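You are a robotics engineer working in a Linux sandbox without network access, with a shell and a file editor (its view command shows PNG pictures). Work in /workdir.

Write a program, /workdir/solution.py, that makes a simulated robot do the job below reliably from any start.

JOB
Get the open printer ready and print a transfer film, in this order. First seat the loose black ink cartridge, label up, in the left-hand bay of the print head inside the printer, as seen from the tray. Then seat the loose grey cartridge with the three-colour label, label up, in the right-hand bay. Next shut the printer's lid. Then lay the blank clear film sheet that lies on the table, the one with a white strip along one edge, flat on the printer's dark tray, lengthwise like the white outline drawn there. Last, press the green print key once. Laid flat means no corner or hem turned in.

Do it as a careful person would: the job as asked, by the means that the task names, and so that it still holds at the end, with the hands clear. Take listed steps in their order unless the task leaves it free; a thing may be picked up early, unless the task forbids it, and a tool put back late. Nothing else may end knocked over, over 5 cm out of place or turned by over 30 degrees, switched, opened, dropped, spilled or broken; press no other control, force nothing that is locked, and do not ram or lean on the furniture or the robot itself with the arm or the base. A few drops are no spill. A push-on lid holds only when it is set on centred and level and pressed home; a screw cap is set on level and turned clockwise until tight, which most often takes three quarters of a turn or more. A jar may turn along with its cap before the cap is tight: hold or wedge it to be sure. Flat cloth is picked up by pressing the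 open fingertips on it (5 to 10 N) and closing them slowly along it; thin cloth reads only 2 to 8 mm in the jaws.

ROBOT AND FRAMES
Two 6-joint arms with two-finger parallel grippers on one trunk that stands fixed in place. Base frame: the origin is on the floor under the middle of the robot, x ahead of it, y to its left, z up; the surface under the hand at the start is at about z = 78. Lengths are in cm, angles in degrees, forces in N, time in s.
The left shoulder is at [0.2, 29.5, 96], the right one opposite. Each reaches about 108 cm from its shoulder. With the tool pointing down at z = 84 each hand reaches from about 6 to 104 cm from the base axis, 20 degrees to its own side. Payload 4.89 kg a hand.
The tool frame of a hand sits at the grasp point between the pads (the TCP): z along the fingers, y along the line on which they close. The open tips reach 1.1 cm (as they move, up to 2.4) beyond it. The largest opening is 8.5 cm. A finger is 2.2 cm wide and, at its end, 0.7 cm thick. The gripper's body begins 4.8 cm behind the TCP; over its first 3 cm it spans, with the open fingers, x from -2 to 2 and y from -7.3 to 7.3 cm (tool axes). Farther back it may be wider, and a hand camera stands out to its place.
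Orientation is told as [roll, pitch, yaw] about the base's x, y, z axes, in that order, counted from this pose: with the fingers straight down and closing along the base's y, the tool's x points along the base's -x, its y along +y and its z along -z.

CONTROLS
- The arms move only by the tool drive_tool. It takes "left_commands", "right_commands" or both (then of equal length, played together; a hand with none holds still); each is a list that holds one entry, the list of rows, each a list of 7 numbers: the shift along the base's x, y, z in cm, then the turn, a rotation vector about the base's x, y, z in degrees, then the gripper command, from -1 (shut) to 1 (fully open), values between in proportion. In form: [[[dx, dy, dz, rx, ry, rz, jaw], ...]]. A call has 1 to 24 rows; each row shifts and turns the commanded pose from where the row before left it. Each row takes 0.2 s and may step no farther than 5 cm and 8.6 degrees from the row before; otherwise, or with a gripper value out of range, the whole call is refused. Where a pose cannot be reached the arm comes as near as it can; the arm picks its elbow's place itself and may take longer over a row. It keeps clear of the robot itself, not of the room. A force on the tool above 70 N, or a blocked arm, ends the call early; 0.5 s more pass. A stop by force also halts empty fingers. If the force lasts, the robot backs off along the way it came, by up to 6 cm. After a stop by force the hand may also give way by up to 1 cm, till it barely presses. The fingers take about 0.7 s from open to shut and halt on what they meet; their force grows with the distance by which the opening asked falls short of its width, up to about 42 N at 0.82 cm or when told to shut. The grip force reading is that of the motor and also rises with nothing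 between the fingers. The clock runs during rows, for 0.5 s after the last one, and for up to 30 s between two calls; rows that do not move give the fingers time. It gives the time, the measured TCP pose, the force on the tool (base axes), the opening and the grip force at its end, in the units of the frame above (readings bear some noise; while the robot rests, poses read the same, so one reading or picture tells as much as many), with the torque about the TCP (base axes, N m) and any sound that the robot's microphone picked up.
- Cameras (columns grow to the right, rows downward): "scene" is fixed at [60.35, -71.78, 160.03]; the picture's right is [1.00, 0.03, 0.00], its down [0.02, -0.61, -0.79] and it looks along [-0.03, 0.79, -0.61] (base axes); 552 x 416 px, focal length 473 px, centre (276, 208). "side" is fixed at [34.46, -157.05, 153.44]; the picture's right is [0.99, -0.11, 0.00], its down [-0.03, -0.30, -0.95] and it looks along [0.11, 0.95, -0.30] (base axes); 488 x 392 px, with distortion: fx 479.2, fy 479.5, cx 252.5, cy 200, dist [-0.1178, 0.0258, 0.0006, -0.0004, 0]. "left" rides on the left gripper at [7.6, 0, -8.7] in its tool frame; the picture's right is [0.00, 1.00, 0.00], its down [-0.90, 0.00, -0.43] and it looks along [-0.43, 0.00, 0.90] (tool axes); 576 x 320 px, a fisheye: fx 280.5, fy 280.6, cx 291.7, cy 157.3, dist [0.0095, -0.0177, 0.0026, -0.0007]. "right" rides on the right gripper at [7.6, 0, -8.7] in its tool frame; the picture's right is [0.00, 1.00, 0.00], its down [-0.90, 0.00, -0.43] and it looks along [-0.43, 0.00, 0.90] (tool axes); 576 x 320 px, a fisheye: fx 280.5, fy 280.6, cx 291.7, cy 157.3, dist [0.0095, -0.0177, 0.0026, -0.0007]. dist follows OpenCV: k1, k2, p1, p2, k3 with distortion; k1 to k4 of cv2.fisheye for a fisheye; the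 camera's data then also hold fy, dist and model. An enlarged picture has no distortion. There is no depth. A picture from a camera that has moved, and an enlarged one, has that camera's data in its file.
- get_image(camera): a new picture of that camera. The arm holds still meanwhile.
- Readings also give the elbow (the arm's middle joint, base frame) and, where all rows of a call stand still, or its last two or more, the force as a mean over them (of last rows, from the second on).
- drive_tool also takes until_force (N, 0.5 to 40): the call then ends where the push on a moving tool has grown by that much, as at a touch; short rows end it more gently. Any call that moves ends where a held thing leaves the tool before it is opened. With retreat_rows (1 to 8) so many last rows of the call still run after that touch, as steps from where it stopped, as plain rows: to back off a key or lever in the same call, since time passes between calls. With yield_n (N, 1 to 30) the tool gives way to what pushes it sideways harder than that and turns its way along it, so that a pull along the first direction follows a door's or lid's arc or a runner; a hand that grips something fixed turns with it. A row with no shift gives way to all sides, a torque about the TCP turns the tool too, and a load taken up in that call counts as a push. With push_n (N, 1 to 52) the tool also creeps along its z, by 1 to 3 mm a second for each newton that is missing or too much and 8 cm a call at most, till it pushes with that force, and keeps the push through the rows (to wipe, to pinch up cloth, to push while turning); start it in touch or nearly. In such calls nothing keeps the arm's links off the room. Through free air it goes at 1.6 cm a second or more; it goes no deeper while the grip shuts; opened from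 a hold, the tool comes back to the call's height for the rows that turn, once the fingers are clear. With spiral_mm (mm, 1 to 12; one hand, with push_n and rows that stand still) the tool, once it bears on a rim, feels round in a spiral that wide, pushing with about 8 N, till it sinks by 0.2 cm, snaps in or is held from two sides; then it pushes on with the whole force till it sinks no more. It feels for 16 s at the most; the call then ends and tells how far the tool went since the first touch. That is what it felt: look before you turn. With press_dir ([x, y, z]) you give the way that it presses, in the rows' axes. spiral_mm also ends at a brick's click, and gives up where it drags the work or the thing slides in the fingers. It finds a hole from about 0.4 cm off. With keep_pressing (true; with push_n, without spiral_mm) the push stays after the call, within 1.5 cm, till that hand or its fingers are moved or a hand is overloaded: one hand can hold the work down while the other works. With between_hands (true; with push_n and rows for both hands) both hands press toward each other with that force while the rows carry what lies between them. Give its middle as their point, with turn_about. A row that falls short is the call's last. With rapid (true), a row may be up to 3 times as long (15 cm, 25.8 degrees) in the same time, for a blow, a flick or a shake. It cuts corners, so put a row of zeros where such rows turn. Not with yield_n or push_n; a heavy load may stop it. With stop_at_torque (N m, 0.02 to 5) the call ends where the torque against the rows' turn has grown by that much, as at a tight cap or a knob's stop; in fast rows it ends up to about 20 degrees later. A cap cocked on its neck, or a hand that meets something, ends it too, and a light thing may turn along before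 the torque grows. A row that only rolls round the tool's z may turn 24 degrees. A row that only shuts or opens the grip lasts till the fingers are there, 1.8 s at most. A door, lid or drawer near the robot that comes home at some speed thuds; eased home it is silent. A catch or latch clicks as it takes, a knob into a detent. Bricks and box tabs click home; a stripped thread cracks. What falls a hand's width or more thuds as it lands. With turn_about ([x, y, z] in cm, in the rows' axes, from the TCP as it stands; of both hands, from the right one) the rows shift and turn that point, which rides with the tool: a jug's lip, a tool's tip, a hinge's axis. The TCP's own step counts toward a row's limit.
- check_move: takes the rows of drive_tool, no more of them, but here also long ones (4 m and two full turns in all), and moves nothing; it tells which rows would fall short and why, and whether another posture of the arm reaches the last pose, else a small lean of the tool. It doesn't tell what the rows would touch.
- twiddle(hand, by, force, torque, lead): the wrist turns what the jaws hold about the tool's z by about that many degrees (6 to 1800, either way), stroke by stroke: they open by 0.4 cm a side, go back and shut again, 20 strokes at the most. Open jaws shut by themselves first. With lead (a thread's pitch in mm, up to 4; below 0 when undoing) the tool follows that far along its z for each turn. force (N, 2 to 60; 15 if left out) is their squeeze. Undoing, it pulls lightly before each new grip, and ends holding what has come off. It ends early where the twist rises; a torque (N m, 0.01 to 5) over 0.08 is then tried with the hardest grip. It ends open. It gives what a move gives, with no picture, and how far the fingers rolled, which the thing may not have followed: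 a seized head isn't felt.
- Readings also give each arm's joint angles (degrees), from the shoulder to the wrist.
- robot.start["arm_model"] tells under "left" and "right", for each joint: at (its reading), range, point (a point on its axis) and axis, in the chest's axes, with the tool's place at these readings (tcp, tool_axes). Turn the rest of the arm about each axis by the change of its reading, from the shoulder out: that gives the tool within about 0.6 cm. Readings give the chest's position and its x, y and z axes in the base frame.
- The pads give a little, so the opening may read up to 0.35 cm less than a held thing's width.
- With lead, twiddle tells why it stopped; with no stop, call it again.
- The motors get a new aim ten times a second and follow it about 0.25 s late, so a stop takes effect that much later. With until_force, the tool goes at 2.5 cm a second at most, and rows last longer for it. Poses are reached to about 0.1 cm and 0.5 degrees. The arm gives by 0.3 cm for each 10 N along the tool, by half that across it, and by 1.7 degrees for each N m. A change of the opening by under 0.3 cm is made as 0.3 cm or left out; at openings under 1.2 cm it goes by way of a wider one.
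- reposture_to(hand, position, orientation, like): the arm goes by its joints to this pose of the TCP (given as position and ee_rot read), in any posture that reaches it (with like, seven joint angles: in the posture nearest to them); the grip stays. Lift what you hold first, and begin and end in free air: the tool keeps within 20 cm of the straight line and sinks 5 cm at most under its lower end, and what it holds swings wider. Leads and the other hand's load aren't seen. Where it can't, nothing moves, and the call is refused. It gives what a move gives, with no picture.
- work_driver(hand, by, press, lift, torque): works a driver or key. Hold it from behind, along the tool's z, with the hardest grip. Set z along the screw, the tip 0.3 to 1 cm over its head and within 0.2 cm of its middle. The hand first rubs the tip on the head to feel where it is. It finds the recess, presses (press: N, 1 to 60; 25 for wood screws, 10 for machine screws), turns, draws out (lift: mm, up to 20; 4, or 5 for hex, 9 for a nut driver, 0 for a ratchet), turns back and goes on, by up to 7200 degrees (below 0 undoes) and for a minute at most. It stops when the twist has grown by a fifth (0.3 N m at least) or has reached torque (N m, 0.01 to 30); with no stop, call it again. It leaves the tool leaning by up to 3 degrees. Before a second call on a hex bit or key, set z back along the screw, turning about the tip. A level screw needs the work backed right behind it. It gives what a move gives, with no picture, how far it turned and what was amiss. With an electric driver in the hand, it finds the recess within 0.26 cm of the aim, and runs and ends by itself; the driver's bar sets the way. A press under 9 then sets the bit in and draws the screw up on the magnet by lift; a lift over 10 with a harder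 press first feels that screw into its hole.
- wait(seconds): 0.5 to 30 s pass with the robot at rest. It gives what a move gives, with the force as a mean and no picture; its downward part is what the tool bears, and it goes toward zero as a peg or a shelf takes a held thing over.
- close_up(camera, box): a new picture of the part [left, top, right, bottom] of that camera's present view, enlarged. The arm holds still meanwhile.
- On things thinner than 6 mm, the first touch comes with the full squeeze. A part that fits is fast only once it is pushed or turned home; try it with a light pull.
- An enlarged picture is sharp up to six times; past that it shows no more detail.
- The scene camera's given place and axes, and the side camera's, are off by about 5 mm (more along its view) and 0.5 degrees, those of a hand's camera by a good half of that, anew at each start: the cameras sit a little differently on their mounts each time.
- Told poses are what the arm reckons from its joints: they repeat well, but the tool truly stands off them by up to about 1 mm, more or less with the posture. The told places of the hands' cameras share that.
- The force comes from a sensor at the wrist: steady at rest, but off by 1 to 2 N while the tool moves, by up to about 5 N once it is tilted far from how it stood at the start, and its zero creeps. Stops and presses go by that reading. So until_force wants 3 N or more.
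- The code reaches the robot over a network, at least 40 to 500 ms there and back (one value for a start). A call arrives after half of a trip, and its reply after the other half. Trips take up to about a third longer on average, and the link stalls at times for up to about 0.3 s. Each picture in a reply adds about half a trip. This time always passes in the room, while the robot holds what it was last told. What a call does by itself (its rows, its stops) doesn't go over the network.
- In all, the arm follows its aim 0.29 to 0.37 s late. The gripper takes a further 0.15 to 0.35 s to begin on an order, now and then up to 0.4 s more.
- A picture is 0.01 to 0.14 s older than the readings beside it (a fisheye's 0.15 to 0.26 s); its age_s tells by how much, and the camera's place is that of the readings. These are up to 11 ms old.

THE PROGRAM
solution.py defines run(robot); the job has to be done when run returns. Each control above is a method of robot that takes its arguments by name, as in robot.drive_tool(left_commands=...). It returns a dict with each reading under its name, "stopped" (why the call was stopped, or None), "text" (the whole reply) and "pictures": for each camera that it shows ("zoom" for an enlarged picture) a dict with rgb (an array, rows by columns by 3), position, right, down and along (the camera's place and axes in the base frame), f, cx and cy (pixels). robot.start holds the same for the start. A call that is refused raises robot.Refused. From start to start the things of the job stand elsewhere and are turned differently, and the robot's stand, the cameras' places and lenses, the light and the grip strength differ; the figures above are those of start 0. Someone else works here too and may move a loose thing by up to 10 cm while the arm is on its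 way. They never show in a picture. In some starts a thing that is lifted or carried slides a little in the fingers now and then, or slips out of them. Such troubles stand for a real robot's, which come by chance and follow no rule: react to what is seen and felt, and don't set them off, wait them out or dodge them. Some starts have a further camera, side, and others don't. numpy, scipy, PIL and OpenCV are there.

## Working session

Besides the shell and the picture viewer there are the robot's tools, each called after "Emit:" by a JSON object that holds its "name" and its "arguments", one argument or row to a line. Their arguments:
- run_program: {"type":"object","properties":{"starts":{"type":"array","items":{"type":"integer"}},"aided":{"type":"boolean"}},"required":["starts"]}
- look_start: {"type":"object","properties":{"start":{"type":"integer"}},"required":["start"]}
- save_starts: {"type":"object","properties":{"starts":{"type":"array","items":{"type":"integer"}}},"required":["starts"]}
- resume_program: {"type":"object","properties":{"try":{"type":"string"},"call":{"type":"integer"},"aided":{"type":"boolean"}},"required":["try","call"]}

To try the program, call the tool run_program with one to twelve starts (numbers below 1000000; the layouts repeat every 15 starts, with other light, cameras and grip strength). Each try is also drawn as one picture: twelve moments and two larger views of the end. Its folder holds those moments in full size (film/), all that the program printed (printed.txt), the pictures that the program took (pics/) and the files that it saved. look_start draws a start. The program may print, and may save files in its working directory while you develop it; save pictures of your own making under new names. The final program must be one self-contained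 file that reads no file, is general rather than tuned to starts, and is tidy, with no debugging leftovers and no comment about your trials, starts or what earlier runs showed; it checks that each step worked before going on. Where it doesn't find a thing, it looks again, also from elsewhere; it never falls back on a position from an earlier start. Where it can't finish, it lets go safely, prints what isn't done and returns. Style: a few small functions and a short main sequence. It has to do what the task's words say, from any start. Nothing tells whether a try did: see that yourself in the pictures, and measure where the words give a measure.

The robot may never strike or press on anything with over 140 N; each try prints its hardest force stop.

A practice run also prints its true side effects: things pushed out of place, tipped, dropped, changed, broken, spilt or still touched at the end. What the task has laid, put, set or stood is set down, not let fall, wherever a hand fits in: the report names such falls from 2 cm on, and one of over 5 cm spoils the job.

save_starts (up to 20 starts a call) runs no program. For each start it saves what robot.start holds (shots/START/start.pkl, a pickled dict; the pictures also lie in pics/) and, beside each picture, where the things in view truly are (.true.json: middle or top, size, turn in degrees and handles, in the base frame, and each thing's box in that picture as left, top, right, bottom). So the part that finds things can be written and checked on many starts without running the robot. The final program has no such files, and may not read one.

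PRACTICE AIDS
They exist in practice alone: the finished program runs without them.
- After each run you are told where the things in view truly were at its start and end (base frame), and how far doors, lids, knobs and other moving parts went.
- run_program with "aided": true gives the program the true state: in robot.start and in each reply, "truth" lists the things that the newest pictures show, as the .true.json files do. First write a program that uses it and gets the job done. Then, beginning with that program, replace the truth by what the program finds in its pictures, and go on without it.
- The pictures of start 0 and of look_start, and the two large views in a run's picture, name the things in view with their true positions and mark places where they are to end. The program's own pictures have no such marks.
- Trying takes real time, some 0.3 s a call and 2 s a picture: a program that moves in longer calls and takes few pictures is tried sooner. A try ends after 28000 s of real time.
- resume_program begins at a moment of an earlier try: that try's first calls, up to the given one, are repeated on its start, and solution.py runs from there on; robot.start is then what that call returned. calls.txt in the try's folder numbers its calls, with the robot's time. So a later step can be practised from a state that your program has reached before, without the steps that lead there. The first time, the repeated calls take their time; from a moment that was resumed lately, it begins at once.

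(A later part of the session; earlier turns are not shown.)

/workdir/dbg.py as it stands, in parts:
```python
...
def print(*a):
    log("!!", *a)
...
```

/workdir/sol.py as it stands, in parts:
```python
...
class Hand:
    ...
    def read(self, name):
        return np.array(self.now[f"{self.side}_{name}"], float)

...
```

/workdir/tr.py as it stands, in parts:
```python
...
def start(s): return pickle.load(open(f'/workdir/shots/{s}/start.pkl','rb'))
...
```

Emit:
{"name": "run_program", "arguments": {
  "starts": [43,28,13],
  "aided": true
}}

```text
start 43: the program ran to its end; ended at 576 s after 256 calls; force stops 0; side effects: none; picture: runs/027_start43/film.png
truly, at the start (base frame, cm): black ink cartridge middle [46.3, 30.1, 80.9], turned -138.0 degrees; black cartridge bay top [89.8, 13.0, 84.0], turned -90.0 degrees; colour ink cartridge middle [44.7, 37.9, 80.9], turned 104.0 degrees; colour cartridge bay top [89.8, 6.0, 84.0], turned -90.0 degrees; printer lid middle [101.0, -1.0, 101.8], turned to 105.0 degrees (shut 0.0, open 105.0); blank film middle [35.0, -1.0, 78.0], its own corners [[45.5, -15.9, 78.0], [24.5, -15.9, 78.0], [24.5, 13.8, 78.0], [45.5, 13.8, 78.0]], 100% lying open; printer tray top [68.5, -1.0, 81.5], turned -90.0 degrees; print key middle [62.0, -18.3, 83.1], slid to -0.0 (shut 0.0, open 0.2); power key middle [55.0, -18.3, 83.1], slid to -0.0 (shut 0.0, open 0.2)
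truly, at the end (base frame, cm): black ink cartridge middle [89.7, 13.0, 86.9], turned -90.0 degrees; colour ink cartridge middle [89.8, 6.0, 86.9], turned -90.0 degrees; colour cartridge bay top [89.8, 5.9, 84.0], turned -90.0 degrees; printer lid middle [90.4, -1.0, 92.4], turned to -0.0 degrees (shut 0.0, open 105.0); blank film middle [68.5, -1.1, 81.5], its own corners [[53.7, -11.6, 81.5], [53.6, 9.4, 81.5], [83.3, 9.4, 81.5], [83.4, -11.6, 81.5]], 100% lying open; printer tray top [68.6, -1.0, 81.5], turned -90.0 degrees; print key middle [62.0, -18.3, 83.1], slid to -0.0 (shut 0.0, open 0.2); printer tray middle [68.6, -1.0, 81.1], slid to 0.08 (shut 0.0, open 34.8); power key middle [55.0, -18.3, 83.1], slid to -0.0 (shut 0.0, open 0.2); clean key middle [69.0, -18.3, 83.1], slid to -0.0 (shut 0.0, open 0.2); plant spray bottle trigger middle [76.4, 27.0, 96.0], turned to -0.0 degrees (shut 0.0, open 20.0); print head middle [91.8, 9.4, 84.7], slid to 0.04 (shut 0.0, open 21.0); plant spray bottle middle [79.5, 27.0, 89.2], turned 0.0 degrees; dryer switch middle [65.5, -35.5, 83.6], turned to -11.0 degrees (shut -11.0, open 11.0); craft dryer middle [66.5, -35.5, 80.6], turned -90.0 degrees
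truly, parts that move: printer lid turns from 0 (shut) to 105 (open) degrees: 105 at the start, -0 to 105 on the way, -0 at the end; print key slides from 0 (shut) to 2 (open) mm: -0 at the start, -0 to 1.3 on the way, -0 at the end; power key slides from 0 (shut) to 2 (open) mm: -0 at the start, -0 to -0 on the way, -0 at the end; plant spray bottle trigger turns from 0 (shut) to 20 (open) degrees: -0 at the start, -0 to -0 on the way, -0 at the end; printer tray slides from 0 (shut) to 348 (open) mm: 0 at the start, 0 to 280.3 on the way, 0.8 at the end; clean key slides from 0 (shut) to 2 (open) mm: -0 at the start, -0 to -0 on the way, -0 at the end; print head slides from 0 (shut) to 210 (open) mm: 0 at the start, 0 to 209.8 on the way, 0.4 at the end; dryer switch turns from -11 (shut) to 11 (open) degrees: -11 at the start, -11 to -11 on the way, -11 at the end

start 28: the program ran to its end; ended at 413 s after 218 calls; force stops 0; side effects: none; picture: runs/027_start28/film.png
truly, at the start (base frame, cm): black ink cartridge middle [46.3, 30.1, 80.9], turned -138.0 degrees; black cartridge bay top [89.8, 13.0, 84.0], turned -90.0 degrees; colour ink cartridge middle [44.7, 37.9, 80.9], turned 104.0 degrees; colour cartridge bay top [89.8, 6.0, 84.0], turned -90.0 degrees; printer lid middle [101.0, -1.0, 101.8], turned to 105.0 degrees (shut 0.0, open 105.0); blank film middle [35.0, -1.0, 78.0], its own corners [[45.5, -15.8, 78.0], [24.5, -15.8, 78.0], [24.5, 13.8, 78.0], [45.5, 13.8, 78.0]], 100% lying open; printer tray top [68.5, -1.0, 81.5], turned -90.0 degrees; print key middle [62.0, -18.2, 83.1], slid to -0.0 (shut 0.0, open 0.2); plant spray bottle trigger middle [76.4, 27.0, 96.0], turned to -0.0 degrees (shut 0.0, open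 20.0); power key middle [55.0, -18.2, 83.1], slid to -0.0 (shut 0.0, open 0.2)
truly, at the end (base frame, cm): black ink cartridge middle [89.9, 13.0, 86.9], turned -90.0 degrees; colour ink cartridge middle [89.9, 6.0, 86.9], turned -90.0 degrees; colour cartridge bay top [89.8, 6.0, 84.0], turned -90.0 degrees; printer lid middle [90.4, -1.0, 92.4], turned to -0.0 degrees (shut 0.0, open 105.0); blank film middle [68.2, -1.2, 81.5], its own corners [[53.4, -11.7, 81.5], [53.4, 9.3, 81.5], [83.0, 9.4, 81.5], [83.1, -11.6, 81.5]], 100% lying open; printer tray top [68.6, -1.0, 81.5], turned -90.0 degrees; print key middle [62.0, -18.2, 83.1], slid to -0.0 (shut 0.0, open 0.2); printer tray middle [68.6, -1.0, 81.1], slid to 0.06 (shut 0.0, open 34.8); power key middle [55.0, -18.2, 83.1], slid to -0.0 (shut 0.0, open 0.2); clean key middle [69.0, -18.2, 83.1], slid to -0.0 (shut 0.0, open 0.2); plant spray bottle trigger middle [76.4, 27.0, 96.0], turned to -0.0 degrees (shut 0.0, open 20.0); plant spray bottle middle [79.5, 27.0, 89.2], turned 0.0 degrees; print head middle [91.8, 9.5, 84.7], slid to 0.04 (shut 0.0, open 21.0); dryer switch middle [65.5, -35.5, 83.6], turned to -11.0 degrees (shut -11.0, open 11.0); craft dryer middle [66.5, -35.5, 80.6], turned -90.0 degrees
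truly, parts that move: printer lid turns from 0 (shut) to 105 (open) degrees: 105 at the start, -0 to 105 on the way, -0 at the end; print key slides from 0 (shut) to 2 (open) mm: -0 at the start, -0 to 1.5 on the way, -0 at the end; plant spray bottle trigger turns from 0 (shut) to 20 (open) degrees: -0 at the start, -0 to -0 on the way, -0 at the end; power key slides from 0 (shut) to 2 (open) mm: -0 at the start, -0 to -0 on the way, -0 at the end; printer tray slides from 0 (shut) to 348 (open) mm: 0 at the start, 0 to 274.6 on the way, 0.6 at the end; clean key slides from 0 (shut) to 2 (open) mm: -0 at the start, -0 to -0 on the way, -0 at the end; print head slides from 0 (shut) to 210 (open) mm: 0 at the start, 0 to 203 on the way, 0.4 at the end; dryer switch turns from -11 (shut) to 11 (open) degrees: -11 at the start, -11 to -11 on the way, -11 at the end

start 13: the program ran to its end; ended at 425 s after 228 calls; force stops 0; side effects: none; picture: runs/027_start13/film.png
truly, at the start (base frame, cm): black ink cartridge middle [46.3, 30.1, 80.9], turned -138.0 degrees; black cartridge bay top [89.8, 13.0, 84.0], turned -90.0 degrees; colour ink cartridge middle [44.7, 37.9, 80.9], turned 104.0 degrees; colour cartridge bay top [89.8, 6.0, 84.0], turned -90.0 degrees; printer lid middle [101.0, -1.0, 101.8], turned to 105.0 degrees (shut 0.0, open 105.0); blank film middle [35.0, -1.0, 78.0], its own corners [[45.5, -15.8, 78.0], [24.5, -15.8, 78.0], [24.5, 13.8, 78.0], [45.5, 13.8, 78.0]], 100% lying open; printer tray top [68.5, -1.0, 81.5], turned -90.0 degrees; print key middle [62.0, -18.2, 83.1], slid to -0.0 (shut 0.0, open 0.2)
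truly, at the end (base frame, cm): black ink cartridge middle [89.9, 13.0, 86.9], turned -90.0 degrees; black cartridge bay top [89.8, 13.0, 84.0], turned -90.0 degrees; colour ink cartridge middle [89.9, 6.0, 86.9], turned -90.0 degrees; colour cartridge bay top [89.8, 6.0, 84.0], turned -90.0 degrees; printer lid middle [90.4, -1.0, 92.4], turned to -0.0 degrees (shut 0.0, open 105.0); blank film middle [68.5, -1.0, 81.5], its own corners [[53.6, -11.5, 81.5], [53.6, 9.5, 81.5], [83.3, 9.6, 81.5], [83.3, -11.4, 81.5]], 100% lying open; printer tray top [68.6, -1.0, 81.5], turned -90.0 degrees; print key middle [62.0, -18.2, 83.1], slid to -0.0 (shut 0.0, open 0.2); printer tray middle [68.6, -1.0, 81.1], slid to 0.07 (shut 0.0, open 34.8); power key middle [55.0, -18.2, 83.1], slid to -0.0 (shut 0.0, open 0.2); clean key middle [69.0, -18.2, 83.1], slid to -0.0 (shut 0.0, open 0.2); plant spray bottle trigger middle [76.4, 27.0, 96.0], turned to -0.0 degrees (shut 0.0, open 20.0); print head middle [91.8, 9.5, 84.7], slid to 0.01 (shut 0.0, open 21.0); plant spray bottle middle [79.5, 27.0, 89.2], turned 0.0 degrees; dryer switch middle [65.5, -35.5, 83.6], turned to -11.0 degrees (shut -11.0, open 11.0); craft dryer middle [66.5, -35.5, 80.6], turned -90.0 degrees
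truly, parts that move: printer lid turns from 0 (shut) to 105 (open) degrees: 105 at the start, -0 to 105 on the way, -0 at the end; print key slides from 0 (shut) to 2 (open) mm: -0 at the start, -0 to 1.2 on the way, -0 at the end; plant spray bottle trigger turns from 0 (shut) to 20 (open) degrees: -0 at the start, -0 to -0 on the way, -0 at the end; printer tray slides from 0 (shut) to 348 (open) mm: 0 at the start, 0 to 266.3 on the way, 0.7 at the end; clean key slides from 0 (shut) to 2 (open) mm: -0 at the start, -0 to -0 on the way, -0 at the end; power key slides from 0 (shut) to 2 (open) mm: -0 at the start, -0 to -0 on the way, -0 at the end; print head slides from 0 (shut) to 210 (open) mm: 0 at the start, 0 to 209.3 on the way, 0.1 at the end; dryer switch turns from -11 (shut) to 11 (open) degrees: -11 at the start, -11 to -11 on the way, -11 at the end
```

```bash
cd /workdir && python sm.py 027 | cut -c1-260; for s in 43 28 13; do echo == $s; grep "j7" runs/027_start$s/log.txt | grep -E "j7 -?1[5-7][0-9]" | cut -c1-170; done
```

```text
== runs/027_start13
    min: printer 0.47 0.81 bay 0.98 survey None stand 0.69 0.98 close 0.81 held 0.7 seated 0.88 strip 0.99 1.0 0.75 slides 1
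== runs/027_start28
    min: printer 0.45 0.81 bay 0.98 survey None stand 0.72 0.93 close 0.81 held 0.64 seated 0.9 strip 0.99 0.77 0.73 slides 0
== runs/027_start43
    seat_cartridge/carry_to_bay/go/toward t 137.4 [65.63, 3.94, 91.25] [0.2, -9.3, -0.2] F [-0.4, 0.4, -1.1] w 0.0 j7 22.5 stopped in row 4 (left hand): the held thing left the tool; the commanded pose is now the measured one
    !! seat_cartridge: the hand was stopped: stopped in row 4 (left hand): the held thing left the tool; the commanded pose is now the
      then ["  PIC 20 seat_cartridge/find_cartridge/look_round ('black ', [59.5, 4.0, 84.4], -88.0, 0) ('colour', [44.7, 37.9, 80.9], 104.0, 0) ('blank ', [35.0, -1.0, 78.0], None, None)"]
    min: printer 0.47 0.8 bay 0.98 survey None stand 0.57 0.75 close 0.82 held 0.68 seated 0.88 strip 0.98 1.0 0.59 slides 1
== 43
seat_cartridge/carry_to_bay/grasp/go/toward t 318.6 [45.27, 37.76, 95.31] [0.0, -14.3, -160.9] F [0.5, -0.1, 0.4] w 6.05 j7 -175.4 
seat_cartridge/carry_to_bay/grasp/look/toward t 320.0 [45.17, 37.83, 89.41] [0.0, -14.5, -158.4] F [0.5, -0.1, -0.3] w 6.05 j7 -173.5 
seat_cartridge/carry_to_bay/grasp/take/go/toward t 323.9 [45.12, 37.97, 89.45] [0.0, -14.4, -157.5] F [0.6, -1.1, -0.7] w 4.45 j7 -173.0 
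seat_cartridge/carry_to_bay/grasp/take/touch/toward t 328.2 [45.19, 37.96, 83.35] [0.0, -14.4, -157.5] F [1.0, -0.3, -0.2] w 4.45 j7 -173.0 
seat_cartridge/carry_to_bay/grasp/take/grip t 330.5 [45.19, 37.96, 83.36] [0.0, -14.4, -157.5] F [0.9, -0.3, 0.0] w 2.6 j7 -173.0 
seat_cartridge/carry_to_bay/go/toward t 334.4 [45.38, 38.04, 91.18] [0.0, -15.4, -157.5] F [-0.1, -0.1, -1.6] w 2.6 j7 -173.0 
== 28
seat_cartridge/carry_to_bay/grasp/go/toward t 203.6 [44.92, 37.85, 95.5] [0.2, -13.6, -160.8] F [0.8, 0.5, 0.2] w 6.01 j7 -175.7 
seat_cartridge/carry_to_bay/grasp/look/toward t 204.7 [44.89, 37.9, 89.44] [-0.3, -13.5, -157.9] F [0.3, 0.8, 0.7] w 6.01 j7 -173.0 
seat_cartridge/carry_to_bay/grasp/take/go/toward t 207.4 [44.89, 37.91, 89.45] [0.2, -13.6, -158.0] F [0.4, 0.4, 0.4] w 4.39 j7 -173.4 
seat_cartridge/carry_to_bay/grasp/take/touch/toward t 211.3 [44.92, 37.82, 83.33] [0.2, -13.8, -157.5] F [0.5, 0.8, 0.4] w 4.39 j7 -172.9 
seat_cartridge/carry_to_bay/grasp/take/grip t 212.9 [44.91, 37.82, 83.34] [0.1, -13.9, -157.5] F [0.6, 0.9, 0.7] w 2.65 j7 -172.9 
seat_cartridge/carry_to_bay/go/toward t 215.6 [45.07, 38.05, 91.16] [-0.1, -15.0, -157.5] F [0.5, 0.2, -0.1] w 2.65 j7 -173.0 
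== 13
seat_cartridge/carry_to_bay/grasp/go/toward t 202.2 [44.97, 37.7, 95.44] [0.0, -13.4, -161.1] F [-0.4, -0.6, 1.2] w 6.04 j7 -175.6 
seat_cartridge/carry_to_bay/grasp/look/toward t 203.2 [44.91, 37.75, 89.46] [-0.1, -14.0, -158.2] F [-0.3, -0.6, 1.3] w 6.04 j7 -173.2 
seat_cartridge/carry_to_bay/grasp/take/go/toward t 205.8 [44.9, 37.85, 89.47] [-0.2, -13.9, -158.2] F [-0.4, -0.9, 1.6] w 4.46 j7 -173.4 
seat_cartridge/carry_to_bay/grasp/take/touch/toward t 209.7 [44.91, 37.85, 83.35] [0.5, -13.8, -157.9] F [-0.2, -0.8, 1.4] w 4.46 j7 -173.4 
seat_cartridge/carry_to_bay/grasp/take/grip t 211.7 [44.91, 37.85, 83.37] [0.5, -13.8, -157.5] F [0.0, -0.5, 1.5] w 2.61 j7 -173.1 
seat_cartridge/carry_to_bay/go/toward t 214.3 [45.0, 37.93, 91.26] [-0.3, -15.2, -157.2] F [-0.5, -0.5, 0.5] w 2.61 j7 -172.6 
```

```bash
cd /workdir && python - <<'E'
import pickle,glob
f=sorted(glob.glob('shots/*/start.pkl'))[0]
s=pickle.load(open(f,'rb'))
m=s['arm_model']['left']
for j in (m['joints'] if isinstance(m,dict) and 'joints' in m else m): print(j)
E
python -m pyflakes sol.py 2>&1 | head; awk 'length>120' sol.py | wc -l; wc -l sol.py
```

```text
at
range
point
axis
slides
tcp
tool_axes
python3.13: No module named pyflakes
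0
774 sol.py
```

```bash
cd /workdir && python - <<'E'
import pickle,glob
f=sorted(glob.glob('shots/*/start.pkl'))[0]
s=pickle.load(open(f,'rb'))
m=s['arm_model']['left']
print(m['range'],m['at'])
E
python - <<'E'
import ast,re
src=open('/workdir/sol.py').read()
t=ast.parse(src)
names=set()
for n in ast.walk(t):
    if isinstance(n,(ast.FunctionDef,ast.ClassDef)): names.add(n.name)
for n in t.body:
    if isinstance(n,ast.Assign):
        for x in ast.walk(n.targets[0]):
            if isinstance(x,ast.Name): names.add(x.id)
    if isinstance(n,(ast.Import,ast.ImportFrom)):
        for a in n.names: names.add(a.asname or a.name)
for n in sorted(names):
    if len(re.findall(r'\b'+n+r'\b',src))<2: print('unused',n)
E
```

```text
[[-170.0, 170.0], [-95.0, 112.0], [0.0, 0.0], [2.0, 164.0], [-66.0, 273.0], [-170.0, 170.0], [-175.0, 175.0]] [24.92, -8.29, 0.0, 75.13, 66.92, 90.02, 24.92]
unused __call__
unused __mul__
```

```bash
cd /workdir && cp sol.py sol_027.py && cp sol.py solution.py && md5sum solution.py && grep -n -i -E "truth|debug|open\(|pickle|start [0-9]|trial" solution.py
```

```text
ae76aa2f2fe13a3c2519a3db4211e35f  solution.py
```

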